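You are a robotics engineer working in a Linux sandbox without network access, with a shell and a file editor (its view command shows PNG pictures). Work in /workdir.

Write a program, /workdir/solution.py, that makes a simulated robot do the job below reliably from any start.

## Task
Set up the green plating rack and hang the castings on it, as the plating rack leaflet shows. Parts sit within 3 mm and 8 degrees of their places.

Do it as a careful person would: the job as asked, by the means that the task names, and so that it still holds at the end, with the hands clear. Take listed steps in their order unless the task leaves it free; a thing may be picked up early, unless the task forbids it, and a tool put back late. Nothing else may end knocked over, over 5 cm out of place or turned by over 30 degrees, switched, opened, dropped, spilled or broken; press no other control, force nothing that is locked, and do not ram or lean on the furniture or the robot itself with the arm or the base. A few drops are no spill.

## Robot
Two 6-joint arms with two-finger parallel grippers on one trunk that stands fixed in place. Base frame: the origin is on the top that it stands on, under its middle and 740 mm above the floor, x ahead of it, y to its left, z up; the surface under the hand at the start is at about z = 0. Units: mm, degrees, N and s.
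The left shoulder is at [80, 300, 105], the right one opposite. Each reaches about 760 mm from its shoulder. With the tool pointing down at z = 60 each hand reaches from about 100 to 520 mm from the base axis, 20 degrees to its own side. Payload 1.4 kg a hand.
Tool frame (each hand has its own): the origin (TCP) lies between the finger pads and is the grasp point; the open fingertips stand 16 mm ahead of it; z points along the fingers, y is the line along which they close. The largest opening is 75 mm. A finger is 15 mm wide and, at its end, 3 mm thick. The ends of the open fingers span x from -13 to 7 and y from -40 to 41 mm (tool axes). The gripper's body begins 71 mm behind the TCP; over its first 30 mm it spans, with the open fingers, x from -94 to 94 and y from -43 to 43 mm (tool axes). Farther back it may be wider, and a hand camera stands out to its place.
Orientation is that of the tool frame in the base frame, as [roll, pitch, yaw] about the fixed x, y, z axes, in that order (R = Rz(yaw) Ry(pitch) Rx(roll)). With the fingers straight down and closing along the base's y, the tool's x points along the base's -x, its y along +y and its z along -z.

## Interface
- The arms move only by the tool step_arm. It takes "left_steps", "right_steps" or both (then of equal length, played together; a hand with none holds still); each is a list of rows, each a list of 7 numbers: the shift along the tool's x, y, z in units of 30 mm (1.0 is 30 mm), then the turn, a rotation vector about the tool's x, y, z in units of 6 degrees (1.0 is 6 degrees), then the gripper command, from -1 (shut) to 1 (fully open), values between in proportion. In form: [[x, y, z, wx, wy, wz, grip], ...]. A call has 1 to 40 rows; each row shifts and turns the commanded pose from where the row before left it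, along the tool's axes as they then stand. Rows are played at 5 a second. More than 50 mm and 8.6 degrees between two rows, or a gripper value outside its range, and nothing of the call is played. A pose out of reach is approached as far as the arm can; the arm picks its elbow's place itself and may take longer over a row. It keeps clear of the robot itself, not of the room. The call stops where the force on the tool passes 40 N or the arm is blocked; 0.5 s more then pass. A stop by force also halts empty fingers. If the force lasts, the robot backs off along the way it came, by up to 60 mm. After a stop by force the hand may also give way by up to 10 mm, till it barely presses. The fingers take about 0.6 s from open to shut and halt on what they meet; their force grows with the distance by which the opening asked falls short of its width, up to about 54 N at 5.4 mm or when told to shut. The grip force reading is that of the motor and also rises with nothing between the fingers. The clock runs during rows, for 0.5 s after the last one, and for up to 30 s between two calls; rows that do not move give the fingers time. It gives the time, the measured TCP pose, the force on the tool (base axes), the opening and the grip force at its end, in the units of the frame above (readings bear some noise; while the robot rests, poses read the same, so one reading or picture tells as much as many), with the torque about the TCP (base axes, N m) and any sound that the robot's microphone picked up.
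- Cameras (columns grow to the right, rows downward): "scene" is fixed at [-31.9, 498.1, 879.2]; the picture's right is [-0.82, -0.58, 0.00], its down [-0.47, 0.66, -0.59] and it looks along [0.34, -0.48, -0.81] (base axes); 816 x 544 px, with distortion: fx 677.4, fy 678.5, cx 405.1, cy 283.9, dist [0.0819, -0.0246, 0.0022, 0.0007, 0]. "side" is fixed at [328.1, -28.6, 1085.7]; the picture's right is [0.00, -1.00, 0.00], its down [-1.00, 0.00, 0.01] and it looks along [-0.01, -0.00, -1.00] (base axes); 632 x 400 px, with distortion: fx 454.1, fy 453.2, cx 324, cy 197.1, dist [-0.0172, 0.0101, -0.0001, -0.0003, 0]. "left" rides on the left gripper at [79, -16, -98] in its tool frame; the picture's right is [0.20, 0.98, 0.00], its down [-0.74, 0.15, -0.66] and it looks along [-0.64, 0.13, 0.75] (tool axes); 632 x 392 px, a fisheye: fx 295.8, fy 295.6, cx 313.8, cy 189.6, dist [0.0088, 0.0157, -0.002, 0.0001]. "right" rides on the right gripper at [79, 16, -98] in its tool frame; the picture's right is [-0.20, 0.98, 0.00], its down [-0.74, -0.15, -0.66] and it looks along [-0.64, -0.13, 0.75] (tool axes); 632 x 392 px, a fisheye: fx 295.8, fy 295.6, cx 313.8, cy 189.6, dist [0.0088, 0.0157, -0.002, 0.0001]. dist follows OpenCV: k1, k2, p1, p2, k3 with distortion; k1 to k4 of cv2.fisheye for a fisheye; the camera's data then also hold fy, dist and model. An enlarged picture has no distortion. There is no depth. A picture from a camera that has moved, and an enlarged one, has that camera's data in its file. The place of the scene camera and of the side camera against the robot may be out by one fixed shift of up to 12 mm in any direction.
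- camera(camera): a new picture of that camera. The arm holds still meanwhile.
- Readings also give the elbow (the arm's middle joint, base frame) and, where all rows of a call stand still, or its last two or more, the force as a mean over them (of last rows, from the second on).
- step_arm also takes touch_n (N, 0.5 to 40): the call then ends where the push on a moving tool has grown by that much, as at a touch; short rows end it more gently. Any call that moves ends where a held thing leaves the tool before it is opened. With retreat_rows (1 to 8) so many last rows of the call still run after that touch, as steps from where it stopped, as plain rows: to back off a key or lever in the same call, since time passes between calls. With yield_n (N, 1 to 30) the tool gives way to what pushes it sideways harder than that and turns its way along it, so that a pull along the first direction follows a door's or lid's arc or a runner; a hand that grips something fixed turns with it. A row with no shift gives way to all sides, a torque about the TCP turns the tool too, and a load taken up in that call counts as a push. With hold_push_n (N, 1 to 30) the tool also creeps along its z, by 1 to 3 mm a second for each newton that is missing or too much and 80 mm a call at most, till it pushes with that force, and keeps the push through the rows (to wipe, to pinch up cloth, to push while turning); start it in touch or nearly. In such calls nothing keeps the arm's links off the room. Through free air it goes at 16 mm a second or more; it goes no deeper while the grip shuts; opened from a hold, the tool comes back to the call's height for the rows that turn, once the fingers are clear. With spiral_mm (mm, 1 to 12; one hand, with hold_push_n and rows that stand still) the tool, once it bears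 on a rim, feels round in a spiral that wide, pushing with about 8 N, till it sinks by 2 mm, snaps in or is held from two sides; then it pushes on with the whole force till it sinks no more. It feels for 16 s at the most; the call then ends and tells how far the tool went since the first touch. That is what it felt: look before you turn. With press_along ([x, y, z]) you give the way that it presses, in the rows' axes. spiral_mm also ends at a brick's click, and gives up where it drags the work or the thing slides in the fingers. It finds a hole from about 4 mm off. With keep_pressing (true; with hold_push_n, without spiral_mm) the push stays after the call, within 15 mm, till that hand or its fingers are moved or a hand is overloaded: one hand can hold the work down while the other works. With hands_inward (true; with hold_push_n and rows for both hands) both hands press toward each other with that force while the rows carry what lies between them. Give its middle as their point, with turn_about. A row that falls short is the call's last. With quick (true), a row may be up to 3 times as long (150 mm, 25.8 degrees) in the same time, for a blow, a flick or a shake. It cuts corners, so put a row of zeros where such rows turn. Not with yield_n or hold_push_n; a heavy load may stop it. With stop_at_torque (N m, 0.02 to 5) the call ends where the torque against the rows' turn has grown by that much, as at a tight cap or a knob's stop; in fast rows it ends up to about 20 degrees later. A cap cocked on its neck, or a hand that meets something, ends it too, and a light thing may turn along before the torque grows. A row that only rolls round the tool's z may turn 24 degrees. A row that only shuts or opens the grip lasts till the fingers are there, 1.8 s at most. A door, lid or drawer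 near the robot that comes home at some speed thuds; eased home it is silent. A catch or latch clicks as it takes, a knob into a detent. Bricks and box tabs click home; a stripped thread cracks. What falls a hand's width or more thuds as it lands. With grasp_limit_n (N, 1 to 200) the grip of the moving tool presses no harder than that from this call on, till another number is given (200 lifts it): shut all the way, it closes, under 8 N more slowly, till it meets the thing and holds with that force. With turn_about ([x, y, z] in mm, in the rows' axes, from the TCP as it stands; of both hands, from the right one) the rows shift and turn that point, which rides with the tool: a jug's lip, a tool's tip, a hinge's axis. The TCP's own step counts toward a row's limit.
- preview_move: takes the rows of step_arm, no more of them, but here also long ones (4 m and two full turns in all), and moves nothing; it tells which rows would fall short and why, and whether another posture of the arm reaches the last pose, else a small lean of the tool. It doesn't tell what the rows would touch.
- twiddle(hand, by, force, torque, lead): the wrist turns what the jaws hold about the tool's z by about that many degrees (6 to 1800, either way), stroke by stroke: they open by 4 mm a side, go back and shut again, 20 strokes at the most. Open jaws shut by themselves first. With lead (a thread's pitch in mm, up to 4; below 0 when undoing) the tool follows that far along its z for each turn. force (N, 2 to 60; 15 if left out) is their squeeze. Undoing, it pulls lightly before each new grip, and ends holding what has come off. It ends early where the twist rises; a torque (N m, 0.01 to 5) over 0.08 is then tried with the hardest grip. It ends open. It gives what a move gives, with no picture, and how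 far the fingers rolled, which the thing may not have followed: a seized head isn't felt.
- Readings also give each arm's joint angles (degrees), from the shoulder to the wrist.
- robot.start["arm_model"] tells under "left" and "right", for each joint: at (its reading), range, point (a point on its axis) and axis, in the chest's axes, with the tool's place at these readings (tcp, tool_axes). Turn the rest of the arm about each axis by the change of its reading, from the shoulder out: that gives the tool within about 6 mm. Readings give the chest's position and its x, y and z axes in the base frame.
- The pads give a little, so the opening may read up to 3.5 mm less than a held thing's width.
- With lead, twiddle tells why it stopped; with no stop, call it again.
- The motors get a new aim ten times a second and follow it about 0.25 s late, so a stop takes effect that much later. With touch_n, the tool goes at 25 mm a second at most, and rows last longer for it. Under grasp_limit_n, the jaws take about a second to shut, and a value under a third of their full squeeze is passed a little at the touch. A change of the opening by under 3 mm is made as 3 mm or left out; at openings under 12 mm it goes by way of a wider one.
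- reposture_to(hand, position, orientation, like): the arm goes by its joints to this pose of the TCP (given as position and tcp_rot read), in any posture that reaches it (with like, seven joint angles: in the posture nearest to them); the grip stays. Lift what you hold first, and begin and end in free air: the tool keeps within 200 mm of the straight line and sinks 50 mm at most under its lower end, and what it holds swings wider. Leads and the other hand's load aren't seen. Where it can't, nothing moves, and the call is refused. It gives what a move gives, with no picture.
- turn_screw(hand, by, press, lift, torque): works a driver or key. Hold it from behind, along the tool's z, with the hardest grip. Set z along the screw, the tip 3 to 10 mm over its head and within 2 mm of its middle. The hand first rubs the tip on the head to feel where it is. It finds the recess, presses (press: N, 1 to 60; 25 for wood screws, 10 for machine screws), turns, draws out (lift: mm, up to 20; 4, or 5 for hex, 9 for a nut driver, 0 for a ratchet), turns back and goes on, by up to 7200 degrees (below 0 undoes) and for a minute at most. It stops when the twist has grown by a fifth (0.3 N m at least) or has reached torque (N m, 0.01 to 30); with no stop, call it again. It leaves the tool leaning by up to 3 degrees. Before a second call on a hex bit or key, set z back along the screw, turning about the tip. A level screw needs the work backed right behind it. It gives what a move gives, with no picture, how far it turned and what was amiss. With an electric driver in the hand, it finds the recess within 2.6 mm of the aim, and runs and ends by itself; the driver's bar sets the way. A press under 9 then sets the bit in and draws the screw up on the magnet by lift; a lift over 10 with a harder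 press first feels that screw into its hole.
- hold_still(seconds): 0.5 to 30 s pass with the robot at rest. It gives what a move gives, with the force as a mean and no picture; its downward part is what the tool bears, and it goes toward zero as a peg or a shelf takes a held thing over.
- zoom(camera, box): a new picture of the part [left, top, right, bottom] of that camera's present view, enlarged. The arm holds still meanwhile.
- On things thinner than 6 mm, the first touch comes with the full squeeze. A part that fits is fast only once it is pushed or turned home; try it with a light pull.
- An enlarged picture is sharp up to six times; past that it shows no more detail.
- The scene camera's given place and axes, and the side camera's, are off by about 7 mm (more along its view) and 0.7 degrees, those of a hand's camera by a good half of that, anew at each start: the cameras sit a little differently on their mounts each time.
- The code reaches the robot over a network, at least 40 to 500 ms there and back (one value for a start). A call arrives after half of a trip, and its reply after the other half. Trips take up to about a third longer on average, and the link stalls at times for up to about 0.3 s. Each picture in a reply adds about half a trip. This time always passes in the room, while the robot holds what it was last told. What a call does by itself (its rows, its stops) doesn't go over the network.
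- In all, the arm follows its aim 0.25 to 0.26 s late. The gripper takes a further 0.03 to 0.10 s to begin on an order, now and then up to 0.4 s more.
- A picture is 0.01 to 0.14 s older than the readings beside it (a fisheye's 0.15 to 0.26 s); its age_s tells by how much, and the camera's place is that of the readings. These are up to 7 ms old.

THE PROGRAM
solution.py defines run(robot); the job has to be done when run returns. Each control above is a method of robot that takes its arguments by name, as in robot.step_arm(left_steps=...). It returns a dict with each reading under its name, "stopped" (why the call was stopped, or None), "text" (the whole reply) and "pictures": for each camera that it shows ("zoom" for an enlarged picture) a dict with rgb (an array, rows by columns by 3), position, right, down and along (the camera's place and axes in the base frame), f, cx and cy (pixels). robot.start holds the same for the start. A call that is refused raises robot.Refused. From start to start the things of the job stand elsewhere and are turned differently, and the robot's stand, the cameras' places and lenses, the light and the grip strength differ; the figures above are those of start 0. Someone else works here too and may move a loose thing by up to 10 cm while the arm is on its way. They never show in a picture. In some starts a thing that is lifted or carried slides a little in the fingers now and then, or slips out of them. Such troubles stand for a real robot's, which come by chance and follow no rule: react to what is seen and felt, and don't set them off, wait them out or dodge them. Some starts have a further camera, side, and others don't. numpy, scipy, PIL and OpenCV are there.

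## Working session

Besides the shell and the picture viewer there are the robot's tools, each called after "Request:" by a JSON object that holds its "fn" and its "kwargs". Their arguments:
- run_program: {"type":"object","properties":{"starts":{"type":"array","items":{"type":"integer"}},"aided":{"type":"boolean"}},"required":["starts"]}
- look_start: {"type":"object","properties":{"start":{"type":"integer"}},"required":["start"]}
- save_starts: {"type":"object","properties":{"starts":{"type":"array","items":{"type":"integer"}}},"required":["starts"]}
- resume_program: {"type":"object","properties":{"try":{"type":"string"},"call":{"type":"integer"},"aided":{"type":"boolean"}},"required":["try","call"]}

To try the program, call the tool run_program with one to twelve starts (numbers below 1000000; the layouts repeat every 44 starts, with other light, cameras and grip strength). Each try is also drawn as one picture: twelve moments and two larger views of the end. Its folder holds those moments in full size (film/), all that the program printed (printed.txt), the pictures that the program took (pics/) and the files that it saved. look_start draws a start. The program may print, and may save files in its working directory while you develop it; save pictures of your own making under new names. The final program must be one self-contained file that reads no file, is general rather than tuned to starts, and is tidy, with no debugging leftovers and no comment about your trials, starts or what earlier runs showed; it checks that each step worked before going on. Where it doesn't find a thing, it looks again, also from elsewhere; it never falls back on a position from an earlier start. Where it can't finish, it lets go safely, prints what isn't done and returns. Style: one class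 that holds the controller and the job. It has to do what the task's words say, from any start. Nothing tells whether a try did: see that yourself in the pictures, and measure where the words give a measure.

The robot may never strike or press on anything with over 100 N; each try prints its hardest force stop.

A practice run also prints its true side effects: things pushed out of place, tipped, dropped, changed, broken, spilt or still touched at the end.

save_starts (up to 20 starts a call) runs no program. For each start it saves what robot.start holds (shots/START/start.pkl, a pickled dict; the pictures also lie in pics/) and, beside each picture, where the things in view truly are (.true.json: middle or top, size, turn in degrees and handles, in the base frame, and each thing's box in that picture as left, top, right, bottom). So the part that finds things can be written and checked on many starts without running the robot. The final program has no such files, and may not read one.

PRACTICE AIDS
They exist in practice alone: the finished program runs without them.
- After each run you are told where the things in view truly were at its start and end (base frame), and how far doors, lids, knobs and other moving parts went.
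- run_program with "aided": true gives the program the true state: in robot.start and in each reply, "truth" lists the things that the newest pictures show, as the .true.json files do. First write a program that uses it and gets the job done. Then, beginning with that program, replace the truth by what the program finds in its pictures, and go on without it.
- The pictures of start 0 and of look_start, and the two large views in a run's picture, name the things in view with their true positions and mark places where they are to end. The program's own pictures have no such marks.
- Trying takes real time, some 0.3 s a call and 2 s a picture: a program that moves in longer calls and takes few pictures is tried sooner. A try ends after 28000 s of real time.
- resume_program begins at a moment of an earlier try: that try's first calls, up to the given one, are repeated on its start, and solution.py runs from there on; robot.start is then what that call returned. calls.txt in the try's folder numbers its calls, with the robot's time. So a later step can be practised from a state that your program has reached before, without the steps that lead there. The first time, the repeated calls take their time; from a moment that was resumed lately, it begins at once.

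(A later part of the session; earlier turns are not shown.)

Request:
{"fn": "run_program", "kwargs": {"starts": [0,2,3,4,5,7], "aided": true}}

```text
start 0: the program ran to its end; ended at 310 s after 154 calls; force stops 0; side effects: none; picture: runs/022_start0/film.png
truly, at the start (base frame, mm): plating rack frame middle [393.0, 29.0, 108.0], turned -92.0 degrees; pronged bar middle [368.0, 214.0, 9.0], turned -4.0 degrees; pronged bar middle [418.0, 280.0, 9.0], turned 1.0 degrees; pronged bar middle [398.0, 354.0, 9.0], turned -5.0 degrees; cast ring middle [273.0, -87.0, 12.0], turned 178.0 degrees; cast ring middle [163.0, 4.0, 12.0], turned -35.0 degrees; cast ring middle [355.0, -337.0, 12.0], turned 143.0 degrees; cast ring middle [269.0, 26.0, 12.0], turned 91.0 degrees; cast medium hoop middle [329.0, -228.0, 20.0], turned -83.0 degrees; cast medium hoop middle [368.0, -223.0, 20.0], turned -83.0 degrees; cast medium hoop middle [408.0, -218.0, 20.0], turned -83.0 degrees; cast medium hoop middle [448.0, -213.0, 20.0], turned -83.0 degrees; cast large hoop middle [322.0, -172.0, 23.0], turned -83.0 degrees; cast large hoop middle [361.0, -167.0, 23.0], turned -83.0 degrees; cast large hoop middle [401.0, -162.0, 23.0], turned -83.0 degrees; cast large hoop middle [441.0, -157.0, 23.0], turned -83.0 degrees
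truly, at the end (base frame, mm): plating rack frame middle [393.0, 29.0, 108.0], turned -92.0 degrees; pronged bar middle [322.0, 33.0, 71.0], turned -92.0 degrees; pronged bar middle [367.0, 31.0, 121.0], turned -92.0 degrees; pronged bar middle [412.0, 29.0, 171.0], turned -92.0 degrees; cast ring middle [273.0, -87.0, 12.0], turned 178.0 degrees; cast ring middle [163.0, 4.0, 12.0], turned -35.0 degrees; cast ring middle [355.0, -337.0, 12.0], turned 143.0 degrees; cast ring middle [269.0, 26.0, 12.0], turned 91.0 degrees; cast medium hoop middle [329.0, -228.0, 20.0], turned -83.0 degrees; cast medium hoop middle [368.0, -223.0, 20.0], turned -83.0 degrees; cast medium hoop middle [408.0, -218.0, 20.0], turned -83.0 degrees; cast medium hoop middle [448.0, -213.0, 20.0], turned -83.0 degrees; cast large hoop middle [322.0, -172.0, 23.0], turned -83.0 degrees; cast large hoop middle [361.0, -167.0, 23.0], turned -83.0 degrees; cast large hoop middle [401.0, -162.0, 23.0], turned -83.0 degrees; cast large hoop middle [441.0, -157.0, 23.0], turned -83.0 degrees
  ^^^^^^^^^^^^^^^
AttributeError: 'types.SimpleNamespace' object has no attribute 'thing'

b0.5/1 b1.6/1 b1.8/0 r- r- r- r- m- m- m- m- l- l- l- l- h- h-

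start 2: the program ran to its end; ended at 317 s after 140 calls; force stops 0; side effects: none; picture: runs/022_start2/film.png
truly, at the start (base frame, mm): plating rack frame middle [364.0, 27.0, 108.0], turned -90.0 degrees; pronged bar middle [302.0, 200.0, 9.0], turned -2.0 degrees; pronged bar middle [324.0, 263.0, 9.0], turned -1.0 degrees; pronged bar middle [392.0, 356.0, 9.0], turned -14.0 degrees; cast ring middle [244.0, -49.0, 12.0], turned -162.0 degrees; cast ring middle [182.0, -226.0, 12.0], turned 60.0 degrees; cast ring middle [369.0, -308.0, 12.0], turned 91.0 degrees; cast ring middle [399.0, -319.0, 12.0], turned -92.0 degrees; cast medium hoop middle [275.0, -197.0, 20.0], turned -92.0 degrees; cast medium hoop middle [315.0, -198.0, 20.0], turned -92.0 degrees; cast medium hoop middle [355.0, -199.0, 20.0], turned -92.0 degrees; cast medium hoop middle [395.0, -200.0, 20.0], turned -92.0 degrees; cast large hoop middle [277.0, -141.0, 23.0], turned -92.0 degrees; cast large hoop middle [317.0, -142.0, 23.0], turned -92.0 degrees; cast large hoop middle [356.0, -143.0, 23.0], turned -92.0 degrees; cast large hoop middle [396.0, -144.0, 23.0], turned -92.0 degrees
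truly, at the end (base frame, mm): plating rack frame middle [364.0, 27.0, 108.0], turned -90.0 degrees; pronged bar middle [293.0, 27.0, 71.0], turned -90.0 degrees; pronged bar middle [338.0, 28.0, 121.0], turned -90.0 degrees; pronged bar middle [383.0, 28.0, 171.0], turned -90.0 degrees; cast ring middle [244.0, -49.0, 12.0], turned -162.0 degrees; cast ring middle [182.0, -226.0, 12.0], turned 60.0 degrees; cast ring middle [369.0, -308.0, 12.0], turned 91.0 degrees; cast ring middle [399.0, -319.0, 12.0], turned -92.0 degrees; cast medium hoop middle [275.0, -197.0, 20.0], turned -92.0 degrees; cast medium hoop middle [315.0, -198.0, 20.0], turned -92.0 degrees; cast medium hoop middle [355.0, -199.0, 20.0], turned -92.0 degrees; cast medium hoop middle [395.0, -200.0, 20.0], turned -92.0 degrees; cast large hoop middle [277.0, -141.0, 23.0], turned -92.0 degrees; cast large hoop middle [317.0, -142.0, 23.0], turned -92.0 degrees; cast large hoop middle [356.0, -143.0, 23.0], turned -92.0 degrees; cast large hoop middle [396.0, -144.0, 23.0], turned -92.0 degrees
  ^^^^^^^^^^^^^^^
AttributeError: 'types.SimpleNamespace' object has no attribute 'thing'

b0.3/1 b0.4/1 b0.7/1 r- r- r- r- m- m- m- m- l- l- l- l- h- h-

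start 3: the program ran to its end; ended at 411 s after 194 calls; force stops 1, the hardest at 46 N; side effects: none; picture: runs/022_start3/film.png
truly, at the start (base frame, mm): plating rack frame middle [330.0, 107.0, 108.0], turned -91.0 degrees; pronged bar middle [233.0, 267.0, 9.0], turned 1.0 degrees; pronged bar middle [328.0, 318.0, 9.0], turned 0.0 degrees; pronged bar middle [363.0, 376.0, 9.0], turned 7.0 degrees; cast ring middle [347.0, -239.0, 12.0], turned -121.0 degrees; cast ring middle [418.0, -107.0, 12.0], turned -85.0 degrees; cast ring middle [106.0, -70.0, 12.0], turned -178.0 degrees; cast ring middle [108.0, 48.0, 12.0], turned -13.0 degrees; cast medium hoop middle [246.0, -121.0, 20.0], turned -93.0 degrees; cast medium hoop middle [286.0, -123.0, 20.0], turned -93.0 degrees; cast medium hoop middle [326.0, -125.0, 20.0], turned -93.0 degrees; cast medium hoop middle [366.0, -127.0, 20.0], turned -93.0 degrees; cast large hoop middle [249.0, -65.0, 23.0], turned -93.0 degrees; cast large hoop middle [289.0, -67.0, 23.0], turned -93.0 degrees; cast large hoop middle [329.0, -69.0, 23.0], turned -93.0 degrees; cast large hoop middle [369.0, -71.0, 23.0], turned -93.0 degrees
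truly, at the end (base frame, mm): plating rack frame middle [330.0, 107.0, 108.0], turned -91.0 degrees; pronged bar middle [349.0, 107.0, 171.0], turned -91.0 degrees; pronged bar middle [304.0, 108.0, 121.0], turned -91.0 degrees; pronged bar middle [259.0, 109.0, 71.0], turned -91.0 degrees; cast ring middle [347.0, -239.0, 12.0], turned -121.0 degrees; cast ring middle [418.0, -107.0, 12.0], turned -85.0 degrees; cast ring middle [106.0, -70.0, 12.0], turned -178.0 degrees; cast ring middle [108.0, 48.0, 12.0], turned -13.0 degrees; cast medium hoop middle [246.0, -121.0, 20.0], turned -93.0 degrees; cast medium hoop middle [286.0, -123.0, 20.0], turned -93.0 degrees; cast medium hoop middle [326.0, -125.0, 20.0], turned -93.0 degrees; cast medium hoop middle [366.0, -127.0, 20.0], turned -93.0 degrees; cast large hoop middle [249.0, -65.0, 23.0], turned -93.0 degrees; cast large hoop middle [289.0, -67.0, 23.0], turned -93.0 degrees; cast large hoop middle [329.0, -69.0, 23.0], turned -93.0 degrees; cast large hoop middle [369.0, -71.0, 23.0], turned -93.0 degrees
  ^^^^^^^^^^^^^^^
AttributeError: 'types.SimpleNamespace' object has no attribute 'thing'

b1.1/2 b0.9/1 b0.9/0 r- r- r- r- m- m- m- m- l- l- l- l- h- h-

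start 4: the program ran to its end; ended at 737 s after 404 calls; force stops 1, the hardest at 44 N; side effects: none; picture: runs/022_start4/film.png
truly, at the start (base frame, mm): plating rack frame middle [329.0, 105.0, 108.0], turned -91.0 degrees; pronged bar middle [286.0, 298.0, 9.0], turned -6.0 degrees; pronged bar middle [280.0, 427.0, 9.0], turned -4.0 degrees; pronged bar middle [277.0, 367.0, 9.0], turned 1.0 degrees; cast ring middle [430.0, -181.0, 12.0], turned 131.0 degrees; cast ring middle [206.0, -34.0, 12.0], turned -60.0 degrees; cast ring middle [230.0, -253.0, 12.0], turned 158.0 degrees; cast ring middle [425.0, -46.0, 12.0], turned 8.0 degrees; cast medium hoop middle [255.0, -191.0, 20.0], turned -83.0 degrees; cast medium hoop middle [295.0, -186.0, 20.0], turned -83.0 degrees; cast medium hoop middle [335.0, -180.0, 20.0], turned -83.0 degrees; cast medium hoop middle [374.0, -175.0, 20.0], turned -83.0 degrees; cast large hoop middle [248.0, -135.0, 23.0], turned -83.0 degrees; cast large hoop middle [288.0, -130.0, 23.0], turned -83.0 degrees; cast large hoop middle [327.0, -125.0, 23.0], turned -83.0 degrees; cast large hoop middle [367.0, -120.0, 23.0], turned -83.0 degrees
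truly, at the end (base frame, mm): plating rack frame middle [329.0, 105.0, 108.0], turned -91.0 degrees; pronged bar middle [348.0, 105.0, 171.0], turned -91.0 degrees; pronged bar middle [303.0, 106.0, 121.0], turned -91.0 degrees; pronged bar middle [258.0, 107.0, 71.0], turned -91.0 degrees; cast ring middle [430.0, -181.0, 12.0], turned 131.0 degrees; cast ring middle [206.0, -34.0, 12.0], turned -60.0 degrees; cast ring middle [230.0, -253.0, 12.0], turned 158.0 degrees; cast ring middle [425.0, -46.0, 12.0], turned 8.0 degrees; cast medium hoop middle [255.0, -191.0, 20.0], turned -83.0 degrees; cast medium hoop middle [295.0, -186.0, 20.0], turned -83.0 degrees; cast medium hoop middle [335.0, -180.0, 20.0], turned -83.0 degrees; cast medium hoop middle [374.0, -175.0, 20.0], turned -83.0 degrees; cast large hoop middle [248.0, -135.0, 23.0], turned -83.0 degrees; cast large hoop middle [288.0, -130.0, 23.0], turned -83.0 degrees; cast large hoop middle [327.0, -125.0, 23.0], turned -83.0 degrees; cast large hoop middle [367.0, -120.0, 23.0], turned -83.0 degrees
  ^^^^^^^^^^^^^^^
AttributeError: 'types.SimpleNamespace' object has no attribute 'thing'

b1.1/2 b0.1/0 b0.3/0 r- r- r- r- m- m- m- m- l- l- l- l- h- h-

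start 5: the program ran to its end; ended at 443 s after 224 calls; force stops 0; side effects: none; picture: runs/022_start5/film.png
truly, at the start (base frame, mm): plating rack frame middle [367.0, 85.0, 108.0], turned -92.0 degrees; pronged bar middle [393.0, 256.0, 9.0], turned -175.0 degrees; pronged bar middle [263.0, 324.0, 9.0], turned 2.0 degrees; pronged bar middle [450.0, 404.0, 9.0], turned 174.0 degrees; cast ring middle [239.0, -228.0, 12.0], turned -157.0 degrees; cast ring middle [461.0, -271.0, 12.0], turned 84.0 degrees; cast ring middle [429.0, -308.0, 12.0], turned -90.0 degrees; cast ring middle [291.0, -256.0, 12.0], turned -158.0 degrees; cast medium hoop middle [301.0, -145.0, 20.0], turned -91.0 degrees; cast medium hoop middle [341.0, -146.0, 20.0], turned -91.0 degrees; cast medium hoop middle [381.0, -147.0, 20.0], turned -91.0 degrees; cast medium hoop middle [421.0, -148.0, 20.0], turned -91.0 degrees; cast large hoop middle [302.0, -89.0, 23.0], turned -91.0 degrees; cast large hoop middle [342.0, -90.0, 23.0], turned -91.0 degrees; cast large hoop middle [382.0, -91.0, 23.0], turned -91.0 degrees; cast large hoop middle [422.0, -92.0, 23.0], turned -91.0 degrees
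truly, at the end (base frame, mm): plating rack frame middle [367.0, 85.0, 108.0], turned -92.0 degrees; pronged bar middle [393.0, 256.0, 9.0], turned -175.0 degrees; pronged bar middle [341.0, 87.0, 121.0], turned -92.0 degrees; pronged bar middle [296.0, 86.0, 71.0], turned -92.0 degrees; cast ring middle [239.0, -228.0, 12.0], turned -157.0 degrees; cast ring middle [461.0, -271.0, 12.0], turned 84.0 degrees; cast ring middle [429.0, -308.0, 12.0], turned -90.0 degrees; cast ring middle [291.0, -256.0, 12.0], turned -158.0 degrees; cast medium hoop middle [301.0, -145.0, 20.0], turned -91.0 degrees; cast medium hoop middle [341.0, -146.0, 20.0], turned -91.0 degrees; cast medium hoop middle [381.0, -147.0, 20.0], turned -91.0 degrees; cast medium hoop middle [421.0, -148.0, 20.0], turned -91.0 degrees; cast large hoop middle [302.0, -89.0, 23.0], turned -91.0 degrees; cast large hoop middle [342.0, -90.0, 23.0], turned -91.0 degrees; cast large hoop middle [382.0, -91.0, 23.0], turned -91.0 degrees; cast large hoop middle [422.0, -92.0, 23.0], turned -91.0 degrees
  ^^^^^^^^^^^^^^^
AttributeError: 'types.SimpleNamespace' object has no attribute 'thing'

b0.5/1 b0.6/0 b- r- r- r- r- m- m- m- m- l- l- l- l- h- h-

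start 7: the program ran to its end; ended at 506 s after 214 calls; force stops 0; side effects: none; picture: runs/022_start7/film.png
truly, at the start (base frame, mm): plating rack frame middle [388.0, 83.0, 108.0], turned -93.0 degrees; pronged bar middle [363.0, 256.0, 9.0], turned 177.0 degrees; pronged bar middle [397.0, 323.0, 9.0], turned -1.0 degrees; pronged bar middle [363.0, 392.0, 9.0], turned -2.0 degrees; cast ring middle [134.0, -219.0, 12.0], turned -46.0 degrees; cast ring middle [286.0, -270.0, 12.0], turned 13.0 degrees; cast ring middle [145.0, -38.0, 12.0], turned 160.0 degrees; cast ring middle [470.0, -165.0, 12.0], turned -96.0 degrees; cast medium hoop middle [303.0, -151.0, 20.0], turned -88.0 degrees; cast medium hoop middle [343.0, -149.0, 20.0], turned -88.0 degrees; cast medium hoop middle [383.0, -148.0, 20.0], turned -88.0 degrees; cast medium hoop middle [423.0, -146.0, 20.0], turned -88.0 degrees; cast large hoop middle [301.0, -95.0, 23.0], turned -88.0 degrees; cast large hoop middle [341.0, -93.0, 23.0], turned -88.0 degrees; cast large hoop middle [381.0, -92.0, 23.0], turned -88.0 degrees; cast large hoop middle [421.0, -90.0, 23.0], turned -88.0 degrees
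truly, at the end (base frame, mm): plating rack frame middle [388.0, 83.0, 108.0], turned -93.0 degrees; pronged bar middle [407.0, 81.0, 171.0], turned -93.0 degrees; pronged bar middle [317.0, 87.0, 71.0], turned -93.0 degrees; pronged bar middle [362.0, 85.0, 121.0], turned -93.0 degrees; cast ring middle [134.0, -219.0, 12.0], turned -46.0 degrees; cast ring middle [286.0, -270.0, 12.0], turned 13.0 degrees; cast ring middle [145.0, -38.0, 12.0], turned 160.0 degrees; cast ring middle [470.0, -165.0, 12.0], turned -96.0 degrees; cast medium hoop middle [303.0, -151.0, 20.0], turned -88.0 degrees; cast medium hoop middle [343.0, -149.0, 20.0], turned -88.0 degrees; cast medium hoop middle [383.0, -148.0, 20.0], turned -88.0 degrees; cast medium hoop middle [423.0, -146.0, 20.0], turned -88.0 degrees; cast large hoop middle [301.0, -95.0, 23.0], turned -88.0 degrees; cast large hoop middle [341.0, -93.0, 23.0], turned -88.0 degrees; cast large hoop middle [381.0, -92.0, 23.0], turned -88.0 degrees; cast large hoop middle [421.0, -90.0, 23.0], turned -88.0 degrees
  ^^^^^^^^^^^^^^^
AttributeError: 'types.SimpleNamespace' object has no attribute 'thing'

b0.6/1 b0.9/0 b1.3/2 r- r- r- r- m- m- m- m- l- l- l- l- h- h-
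```

```bash
cd /workdir && cat > e1.py <<'E'
from ed import *
span('''def seats():''','''def resting''','''def seats():
    """The leaflet's steps in order: each part's kind, its pose in the rack's frame and the bar that it hangs on."""
    def seat(kind, pose, base=None):
        return Bag(kind=kind, pose=pose, base=base, thing=None, attempts=0)

    bars = [seat('bar', frame(x, 0, top - POCKET_DEPTH + 9)) for x, top in POCKETS]
    castings = [seat(kind, bar.pose @ frame(-13.5, y, -7 - np.sqrt((radius - WALL) ** 2 - 2.5 ** 2)), bar)
                for (kind, radius), bar in zip(RADIUS.items(), bars[::-1]) for y in PRONGS[::-1]]
    return bars + castings + [seat('hook', frame(POST_X, y, POST_TOP + 6.9)) for y in (POST_Y, -POST_Y)]


''')
E
python3 e1.py; for s in 0 2 3 4 5 7; do echo "== $s"; ./sm.sh 22.$s 100 1300 | sed 's/Attrib.*//'; done
```

```text
== 0
[78] BLOCKED [-2.6 1.4 2.8 .4 .4 .1] T[-1.1 -.5 15.9 0]; b[-.1 .4 .3] 1 y-0 T[-.2 1.5 -.1 0]; b[-.1 1.6 .3] 1 y-0 T[-.2 1.1 -.1 0]; b[0 -1.8 .] 0 y0 T[-.1 .7 -.1 0]; 

== 2
b[0 .2 -.2] 1 y0 T[-.1 0 -.1 0]; b[-.1 .3 .3] 1 y0 T[-.1 1 -.1 0]; b[-.1 -.6 .2] 1 y0 T[-.1 1 -.1 0]; 

== 3
[112] -> left [232 278 9.] via (([305., 320., 9.]), 120) 11.2; [132] text ['stopped in row 7 (left hand): the force on the tool passed its limit at 46 N']; [170] BLOCKED [-2.6 -.1 1.6 .1 .2 .1] T[-2 -3.7 15.9 1]; b[.2 .9 -.6] 2 y0 T[-.1 .8 -.1 0]; b[.1 .9 -.3] 1 y0 T[-.1 .5 -.1 0]; b[-.2 -.8 .4] 0 y-0 T[-.1 .3 -.1 0]; 

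== 4
[95] BLOCKED [.6 4.5 7.9 1 -1 -.3] T[.6 17.8 6.9 0]; [108] BLOCKED [.8 4.1 8.4 .8 -1 -.2] T[-.4 17.8 6.9 0]; [120] BLOCKED [.9 4.1 7.6 .8 -1 -.1] T[.6 17.8 4.9 0]; [134] BLOCKED [1.5 1.2 15.3 -1.6 -1.7 .2] T[1.6 13.8 13.9 0]; [148] BLOCKED [.5 .3 15.3 -1.2 -1.5 .2] T[1.7 12.8 13.9 0]; [149] the bar does not go into its seat; [200] the bar has shifted in the left hand; [213] text ['stopped in row 11 (left hand): the held thing left the tool']; [276] the bar has shifted in the left hand; [306] BLOCKED [-.9 .5 3.4 -.4 .5 .4] T[0 -3.5 16.9 0]; [322] -> left [288 310 9.] via (([305., 320., 9.]), 120) 11.0; [340] text ['stopped in row 6 (left hand): the force on the tool passed its limit at 44 N']; b[.2 .8 -.7] 2 y0 T[-.1 .8 -.1 0]; b[-.1 0 -.1] 0 y0 T[-.1 .5 -.1 0]; b[.1 -.3 -.] 0 y0 T[-.1 .3 -.1 0]; 

== 5
[60] -> left [440 407 9.] via (([170., -85., 9.]), -60) 5.6; [107] -> left [256 342 9.] via (([260., 365., 9.]), 60) 5.8; [133] the left hand does not see the rack where it was; [150] the left hand does not see the rack where it was; [200] no bar can be taken; [219] no bar can be taken; b[-.1 -.4 .3] 1 y-0 T[-.1 -1.5 -.1 0]; b[.1 -.6 -.2] 0 y0 T[-.2 1.1 -.1 0]; 

== 7
[107] -> left [375 246 8.] via (([260., 230., 9.]), -30) 11.1; [133] the bar does not go into its seat; [190] BLOCKED [-1.4 -1.6 -7.8 -1.2 .6 -.3] T[-1.1 .9 18.9 -1]; b[.1 .6 -.1] 1 y0 T[-.2 .3 -.1 0]; b[.4 -.5 -.7] 0 y0 T[-.2 .6 -.1 0]; b[-.3 -1.1 .6] 2 y0 T[0 -1 -.1 0]; 
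```

```bash
cd /workdir && ./w.sh 22.3 129 133 120 | cut -c1-120; ./w.sh 22.4 76 95 110 | grep -vE "rack green|travel"; ./w.sh 22.4 196 200 100| grep -vE "rack green|travel" | head -12; ./w.sh 22.5 130 133 110; ./w.sh 22.7 126 133 110 | grep -vE "rack green|travel"; ./w.sh 22.0 72 78| grep -vE "rack green|travel|refit"; ./w.sh 22.3 163 170 | grep -vE "rack green|travel|refit"
```

```text
[129] fit#103 best_fit bar .58 n195 [307 319.9 8.6 120.5]
[129] fit#104 best_fit bar .97 n201 [319.1 333.8 -14.9 120.5]
[129] fit#105 fit prongs .19 n144 [.13 4.07 -.64 -.17 -.01 -.03]
[129] is [317.0, 306.0, 9.0, 29.0, 0]
[131] fit#106 best_fit bar .48 n199 [315.9 339.2 -13.2 120.4]
[131] fit#107 best_fit bar .55 n198 [315.7 340.1 -14.6 120.4]
[131] fit#108 fit prongs .09 n141 [.72 -1.03 -2.03 .67 .02 .09]
[131] is [317.0, 306.0, 9.0, 29.0, 0]
[132] text ['stopped in row 7 (left hand): the force on the tool passed its limit at 46 N']
[132] !! pick the left arm stopped: stopped in row 7 (left hand): the force on the tool passed its limit at 46 N
[132] PRINT the left arm stopped: stopped in row 7 (left hand): the force on the tool passed its limit at 46 N
[132] recover
[78] settle 2 [3.2 -1.9 -12.7 1 .2 .2] -> [3.7 -1.3 -12.4 .8 .4 .2] F [3.6, -.6, 18.1]
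[79] grip 0 5.4 
[81] fit#69 fit bar .75 n63 [1.56 1.2 5.61 2.77 .5 .57]
[81] seat_part left bar
[85] fit#70 fit green .94 n200 [-3.04 .06 -.14 -.27 .06 .04]
[85] fit#71 fit bar 1.00 n41 [-.05 .37 .55 1.21 .38 .17]
[87] fit#72 fit green .95 n268 [2.08 -3.24 -1.38 -.12 .04 .06]
[88] fit#73 fit green .95 n199 [-1.34 -.97 .38 -.16 .08 -.23]
[88] fit#74 fit bar 1.00 n43 [-.07 .29 .42 1.03 .34 .19]
[88] fit#75 fit prongs .27 n64 [.46 -1.5 -3.71 1.43 -.04 .15]
[88] fit#76 fit bar .85 n134 [-2.18 1.95 11.74 -5.04 1 -.9]
[88] seen True [-3.3 -2 37.6] TRUE [-3.3 8.7 36.9 0 7.]
[89] settle 1 [-3.3 2.9 9.6 -3.8 1.5 -.5] -> [-.3 -1.6 -.5 -.4 -.6 -.1] F [-.3, 1.5, -.9]
[93] settle 3 [-2 1.5 3.6 .5 -.2 -.2] -> [-1.5 2.8 1.9 .9 -.4 -.2] F [-2.7, 1.1, 4.1]
[95] BLOCKED [.6 4.5 7.9 1 -1 -.3] TRUE [.6 17.8 6.9 0 6.] F [-1.3, -1.8, 6.9]
[197] settle 2 [-1.4 -.1 -15.8 .7 0 -.2] -> [-1.2 -.1 -15.6 .7 0 -.2] F [-2.5, .9, 21.9]
[198] grip 0 5.4 
[200] fit#162 fit bar .23 n69 [.64 6.28 -4.66 8.91 -.01 -.36]
[200] fit#163 fit bar .40 n62 [1.18 1.6 -1.1 5.67 -.67 -.66]
[200] fit#164 fit bar .17 n75 [.55 2.56 .87 1.08 -.19 -.16]
[200] fit#165 fit bar .02 n56 [.27 -.35 1.82 -1.21 -.03 .09]
[200] fit#166 fit bar .07 n105 [.3 -1.35 4.28 -2.98 -.05 .18]
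[200] fit#167 fit bar .00 n52 [0 0 0 0 0 .]
[200] fit#168 fit bar .00 n114 [0 0 0 0 0 .]
[200] fit#169 fit bar .00 n48 [0 0 0 0 0 .]
[200] fit#170 fit bar .00 n197 [0 0 0 0 0 .]
[200] fit#171 fit bar .00 n44 [0 0 0 0 0 .]
[130] fit#87 fit bar .98 n55 [.74 2.75 1.15 1.47 .11 .27]
[130] seat_part left bar
[130] travel right
[131] travel left
[133] fit#88 fit green .96 n425 [1.64 -5.02 -1.05 -1.01 .26 .21]
[133] fit#89 fit green .96 n425 [1.58 -4.97 -1.12 -.96 .33 .26]
[133] fit#90 best_fit green .15 n497 [431.6 83.1 1.2 36.1]
[133] fit#91 fit green .15 n454 [.91 .48 2.27 -.38 .35 .31]
[133] !! seat_part the left hand does not see the rack where it was
[133] PRINT the left hand does not see the rack where it was
[133] recover
[133] set_down left
[133] travel left
[127] fit#94 best_fit bar .37 n142 [254.2 223.7 22.6 -28.2]
[127] fit#95 best_fit bar .41 n148 [254.5 223.6 21.9 -28.2]
[127] is [242.0, 225.0, 20.0, -120.0, 7]
[130] settle 2 [-2.1 -1.5 -1.2 0 -.2 .3] -> [.4 .6 .8 .5 -.5 -.4] F [1.2, .0, .7]
[131] grip 0 5.5 
[133] fit#96 fit bar .99 n80 [.21 .25 .15 -4.69 -.17 .02]
[133] seat_part right bar
[133] !! seat_part the bar does not go into its seat
[133] PRINT the bar does not go into its seat
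[133] recover
[133] set_down right
[72] fit#51 fit green .96 n246 [-1.05 .21 -1.64 .07 .33 -.05]
[72] fit#52 fit bar .97 n39 [-.04 .23 .21 .44 .18 .14]
[72] fit#53 fit prongs .72 n83 [.17 -4.07 -1.76 -.06 -.01 -.2]
[72] fit#54 fit bar .96 n171 [-.83 3.21 3.32 -1.02 -.81 .08]
[72] seen True [-1.4 -2.5 27.3] TRUE [-1.1 -1.5 26.9 0 3.]
[74] settle 2 [-1.4 2.3 -.8 .3 -.3 .1] -> [-.5 -.5 1.2 0 0 -.] F [-2.6, 1.4, -3.2]
[78] settle 3 [-3.4 1.7 4.1 .5 .5 -.] -> [-2.5 1.4 2.4 .4 .4 .1] F [-3.1, 1.7, 2.5]
[78] BLOCKED [-2.6 1.4 2.8 .4 .4 .1] TRUE [-1.1 -.5 15.9 0 1.] F [-3.1, 1.7, 2.5]
[164] fit#152 fit green .99 n485 [1.45 -1.03 -1.02 -.1 -.2 .05]
[165] fit#153 fit green .96 n297 [.28 .32 -.61 .02 -.01 .12]
[165] fit#154 fit bar 1.00 n62 [-.05 -.13 .23 -.06 0 -.04]
[165] fit#155 fit prongs .89 n122 [-.66 2.3 .1 .46 .01 -.01]
[165] fit#156 fit bar 1.00 n146 [.3 -.87 -.11 -.07 -1.14 .15]
[165] seen True [.6 -1.1 23.6] TRUE [.9 -.7 23.9 0 2.]
[167] settle 2 [.6 3.8 -4.4 1.3 -.8 .1] -> [.6 1.2 -1.3 .6 -.7 .2] F [-.8, .7, -2.4]
[170] settle 2 [-2.4 .4 2.7 .2 .4 .1] -> [-2.5 -.1 1.5 .1 .2 .1] F [2.5, .7, 4.5]
[170] BLOCKED [-2.6 -.1 1.6 .1 .2 .1] TRUE [-2 -3.7 15.9 1 2.] F [2.5, .7, 4.5]
```

```bash
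cd /workdir && sed -i "s/not in('<genexpr>','tipped','likeliest')/not in('<genexpr>','tipped','likeliest','fit','best_fit')/" src/dbg.txt; ./w.sh 22.7 108 127 100 | grep -vE "travel" | head -24; cat > a1.py <<'E'
from v import *
D=load('22.3');ims=[]
for n in (103,104):
    f,v,h,sh=fitview(D,n);ims.append(over(v,[(sh,f['pose'])],400,False,h))
t=tint(v,'green');ims.append(cv2.resize(cv2.applyColorMap(np.clip(t*600+60,0,255).astype(np.uint8),cv2.COLORMAP_JET),(400,400)))
print(v.rgb.shape,t[v.rgb.shape[0]//2].round(2)[t[v.rgb.shape[0]//2]>.01])
D=load('22.7');f,v,h,sh=fitview(D,91);ims.append(over(v,[(sh,f['pose'])],400,False,h));ims.append(cv2.resize(mapim(job(D)),(400,210)))
D=load('22.5');j=job(D);ims.append(cv2.resize(mapim(j),(400,210)))
show(ims,3)
b=j.loose('bar')[0];print(twist(b.pose).round());seat=j.seats[2]
for arm in j.arms:
    for g in GRASPS['bar']+SHIFTING_GRASPS:
        r=j.best_reach(arm,'bar',b.pose,g,False,b);s=j.best_seating(arm,seat,g)
        if r or s: print(arm.name,g.pose[:3,3].round(),r and round(r.cost,1),s and round(s.cost,1),end='; ')
print(j.errors.round(1))
E
python3 a1.py
```

```text
[109] fit#87 best_fit bar .73 n195 [375.7 247.5 7.2 -92.7]
[109] fit#88 fit prongs .27 n138 [-.87 -.19 -1.63 -1.1 .2 .34]
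[109] is [363.0, 256.0, 9.0, 177.0, 0]
[111] fit#89 best_fit bar .32 n176 [375.7 248.5 6.6 -91.4]
[111] fit#90 best_fit bar .33 n177 [375.5 248.7 6.4 -91.3]
[111] is [363.0, 256.0, 9.0, 177.0, 0]
[112] settle 0 [-.9 -.6 -.4 .3 -.2 -.1] -> [-.9 -.6 -.4 .3 -.2 -.1] F [.1, -.9, 1.4]
[113] grip 0 5.2 
[115] fit#91 fit bar .82 n57 [-.42 -.94 1.58 2.17 .19 .03]
[115] set_down left
[120] settle 2 [-1.4 -.7 14.6 -.5 .3 -.1] -> [-1.3 -.3 14 -.4 .3 -.1] F [-2.5, .0, 21.2]
[121] grip 20.0 20.2 
[122] plan bar
[122] -> right [259 230 23.] grasp [0 -38 11 -101 101 42.] via False 8.1
[122] pick right bar 
[125] fit#92 best_fit bar .62 n184 [257.8 231.5 22.1 -28.3]
[125] fit#93 fit prongs .46 n148 [-.79 -8.59 1.14 -.49 -.47 .07]
[125] is [242.0, 225.0, 20.0, -120.0, 7]
[127] fit#94 best_fit bar .37 n142 [254.2 223.7 22.6 -28.2]
[127] fit#95 best_fit bar .41 n148 [254.5 223.6 21.9 -28.2]
[127] is [242.0, 225.0, 20.0, -120.0, 7]
(424, 424, 3) [0.01 0.02 0.02 0.02 0.02 0.02 0.02 0.02 0.02 0.02 0.02 0.02 0.02 0.02 0.02 0.02 0.02 0.02 0.02 0.01 0.03 0.06 0.08 0.09 0.11 0.12 0.11 0.11 0.14 0.2  0.25 0.29 0.31 0.32 0.32 0.32 0.32 0.33 0.33
 0.33 0.33 0.33 0.33 0.33 0.33 0.33 0.33 0.33 0.33 0.3  0.24 0.16 0.08 0.02]
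[392. 256.   9.   1.   0. -83.]
left [-0. 51. 12.] None 22.8; left [-0. 36. 12.] None 2.4; left [-0. 37. 11.] None 1.3; left [-0. 38. 11.] None 0.8; right [ -0. -37.  11.] None 4.0; right [ -0. -38.  11.] None 1.2; [  3.    0.2  -1.3   2.6   1.5  -1.3   0.    0.    0.3   0.3   0.   -0.   -0.2  -0.1  -0.1  -0.1  -0.   -0.2  -1.9  -0.2  -1.9  -0.2  -0.1  -0.1   1.9   1.3  -2.    1.8   0.2  -0.4  -3.   -0.5   0.9
   0.    0.   -0.    0.1   0.1  -0.   -0.2  -0.1  -0.1  -0.   -0.2  -0.1  -1.1   0.2  -0.9   0.1   0.1   0.   -1.8  -1.3  -0.5 367.6  96.    0.6]
```

View /workdir/m.png

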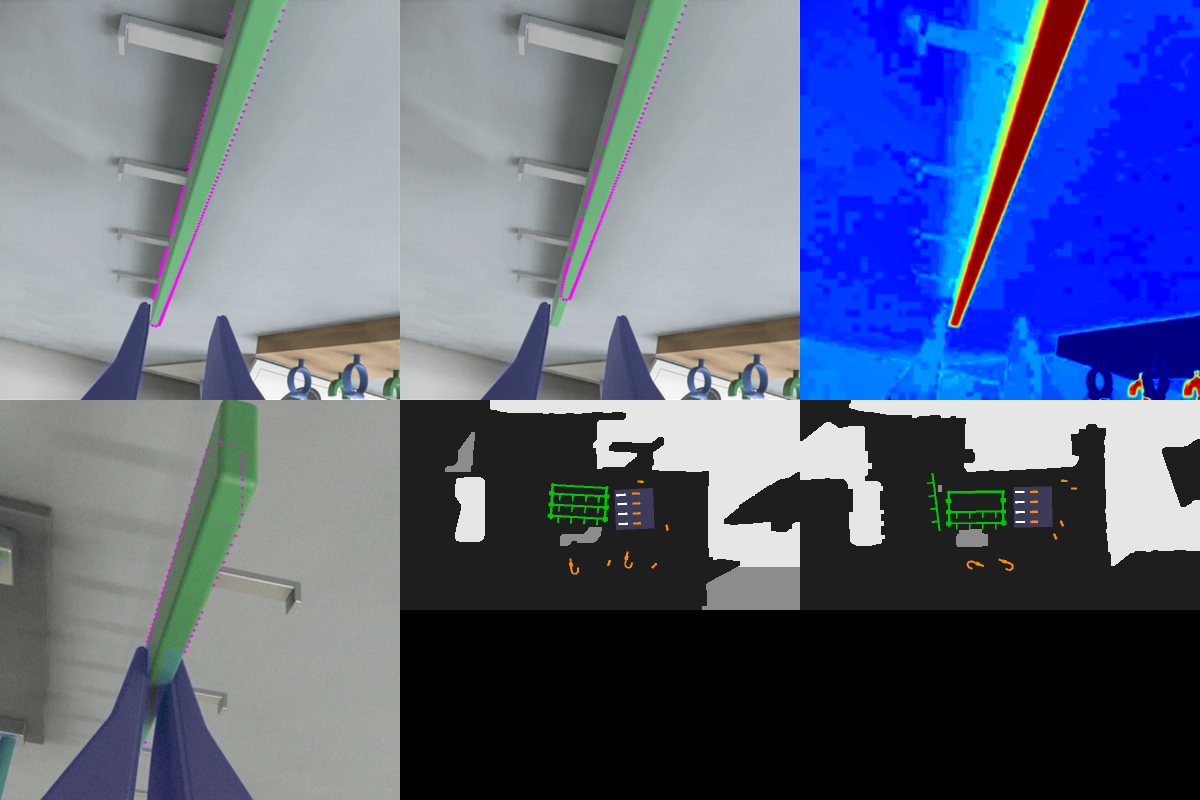

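```bash
cd /workdir && cat > e1.py <<'E'
from ed import *
rep('''    if ('slope', colour) not in view.cache:''','''    if colour == 'green and steel':
        return np.maximum(edge_response(view, 'green', at, normals), edge_response(view, 'silver', at, normals))
    if ('slope', colour) not in view.cache:''')
rep("GOOD_SCORE = {'green': .48,","GOOD_SCORE = {'green': .5, 'green and steel': .55,")
span('''    edges = shape.edges
    normals''','''    points = (edges[:, :3] + normals''','''    edges = np.vstack([shape.edges, shape.edges])
    rays = unit(edges[:, :3] - inv(to_camera)[:3, 3])
    normals = unit(np.cross(edges[:, 3:6], rays)) * np.repeat([[1], [-1]], len(shape.edges), 0)
    keep = np.ones(len(edges), bool)
    for limit in (edges[:, 6:9], edges[:, 9:12]):
        glancing = shape.sheen * (edges[:, 12] > .4) * ((rays * limit).sum(1) > 0)
        keep &= (normals * limit).sum(1) >= glancing
''')
rep("def union(pieces, colour):\n","def union(pieces, colour, sheen=0.):\n    \"\"\"A painted face loses its colour where the sine of the angle at which it is seen is below `sheen`.\"\"\"\n")
rep("colour=colour, middle=","colour=colour, sheen=sheen, middle=")
span('''def bar_shape''','''    shape.balls = np.vstack([shape.balls, [[x''','''def bar_shape(colour):
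    """Origin in its middle, y along it, prongs toward -x; with the edges of its green body, its bare prongs or both."""
    body = [brick([-3, -115.5, -9], [3, 115.5, 9], 2, .9)]
    prongs = [brick([-25, y - 2.5, -9], [end, y + 2.5, top], 1.5, .2)
              for y in PRONGS for end, top in ((-3, -7), (-23.4, -3.5))]
    for piece in {'green': prongs, 'silver': body}.get(colour, []):
        piece.edges = piece.edges[:0]
    shape = union(body + prongs, colour, .27 * (colour == 'green and steel'))
''')
rep("'hook': hook_shape(),\n","\n          'pronged bar': bar_shape('green and steel'), 'hook': hook_shape(),\n")
rep("bar_shape('silver'), \n","bar_shape('silver'),\n")
span('''    response = edge_response(view, shape.colour, at[some''','''def nearest_edges''','''    motions = cov @ moves.T @ inv(blur) @ shifts.reshape(-1, 2).T
    moved = np.dstack([sensitivity(view, pose, points[some], np.tile(axis, (len(at[some]), 1))).astype(np.float32)
                       @ motions.astype(np.float32) for axis in np.eye(2)])
    response = edge_response(view, shape.colour, at[some, None].astype(np.float32) + moved, normals[some])
    score = cv2.GaussianBlur(np.clip(response, 0, 1.5).mean(0).reshape(shifts.shape[:2]), (0, 0), .8)
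    score = score * np.exp(-.03 * (shifts @ inv(blur) * shifts).sum(-1))
    return score.max(), pose @ frame(*motions[:, score.argmax()])


''')
E
python3 e1.py; cat > a1.py <<'E'
from v import *
ims=[];S=SHAPES['pronged bar']
for r in ('22.0','22.3','22.4','22.5','22.7'):
    D=load(r);last=-1;o=[]
    for n,f in enumerate(D['fits']):
        if f['kind']=='bar' and f['cov'] is None and len(f['guess'])==1 and D['obs'][f['v']]['name'] in('left','right') and f['v']!=last:
            f,v,h,sh=fitview(D,n);second=f['v']==last+1;last=f['v'];d=1.5 if second else 4;g=p.pose if second else f['guess'][0]
            p=best_fit(v,S,[g],[d,d,d/2,.4,.4,d/2],h);e=twist(inv(g)@p.pose)
            o.append(('> ' if second else '| ')+f"{p.score:.2f} {e[:3].round(1)}")
            if not second and len(ims)<10 and r in('22.3','22.4','22.7') or p.score<.62: ims.append(over(v,[(S,p.pose)],320,False,h,txt=f'{r} {n} {p.score:.2f}'))
    print(r,' '.join(o).replace('  ',' '))
show(ims[:15],5)
E
python3 a1.py
```

```text
22.0 | 0.76 [1.7 2.4 1.1] > 0.83 [-1.2 0.8 -0.3] | 0.58 [-2.4 1.9 -2.1] > 0.65 [-0.9 0.  0.1] | 0.69 [ 2.  1.8 -1.4] > 0.78 [-0.7 0.4 1.2]
22.3 | 0.85 [ 1.5 3.6 -1.1] > 0.95 [-0.1 0.7 -0.2] | 0.84 [ 1.4 3. -0.5] > 0.95 [ 1.4 -0.5 -0.4] | 0.93 [-0.5 4.8 0.7] > 0.97 [ 2.2 -0.6 -0.4] | 0.86 [-1.1 -0.1 1.7] > 0.91 [ 0.4 0.2 -3.2] | 0.85 [2.8 3.1 0.7] > 0.87 [ 0.3 -2.5 -0.6]
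22.4 | 0.91 [ 3.4 7. -0.4] > 0.98 [ 0.2 -0.1 -0.1] | 0.86 [ 4.3 5.4 -0.7] > 0.95 [-2.5 -0.1 -1. ] | 0.78 [1.3 7. 1.1] > 0.72 [-0.6 -0.3 0.2] | 0.80 [-2.4 -5.1 0.5] > 0.80 [-0.5 -1. -0.6] | 0.78 [ 3.4 5.7 -2.7] > 0.74 [-0.9 -1.7 0.4] | 0.84 [ 0.9 9.7 -0.8] > 0.93 [-1. -0.2 -0. ] | 0.88 [1.4 5.9 0.6] > 0.83 [-0.4 -0.2 -0.3] | 0.83 [-1.3 -1.1 0.6] > 0.93 [ 0.3 1.3 -2.9] | 0.80 [3.9 2.3 0.6] > 0.93 [-0.1 0.4 -0.1]
22.5 | 0.69 [-2. -5.7 -5. ] > 0.74 [-1.5 2.4 0.4] | 0.78 [-6.  5.4 0.9] > 0.79 [ 0.7 0.7 -0.2] | 0.95 [ 2.9 2.1 -0.6] > 0.98 [-1. -0.  0.1] | 0.74 [ 0.8 -0.5 1.9] > 0.80 [-0.1 0.3 -0.1] | 0.76 [ 1.2 4. -2.4] > 0.79 [-1.3 -1.8 0.5] | 0.74 [-0.4 1.7 -2.2] > 0.86 [ 0.5 -0.3 0.6]
22.7 | 0.73 [1.1 1.9 1.3] > 0.83 [ 0.8 0.3 -0.4] | 0.71 [ 2.2 0.3 -1.2] > 0.82 [-1.9 -1.3 0.5] | 0.68 [-0.8 -7.9 -0.4] > 0.69 [ 0.1 -0.  0.4] | 0.63 [-1.8 -6.7 -0.3] > 0.37 [0.9 1.6 0.4] | 0.70 [ 3.2 -3.1 -2.4] > 0.75 [-0.4 0.5 0.5]
```

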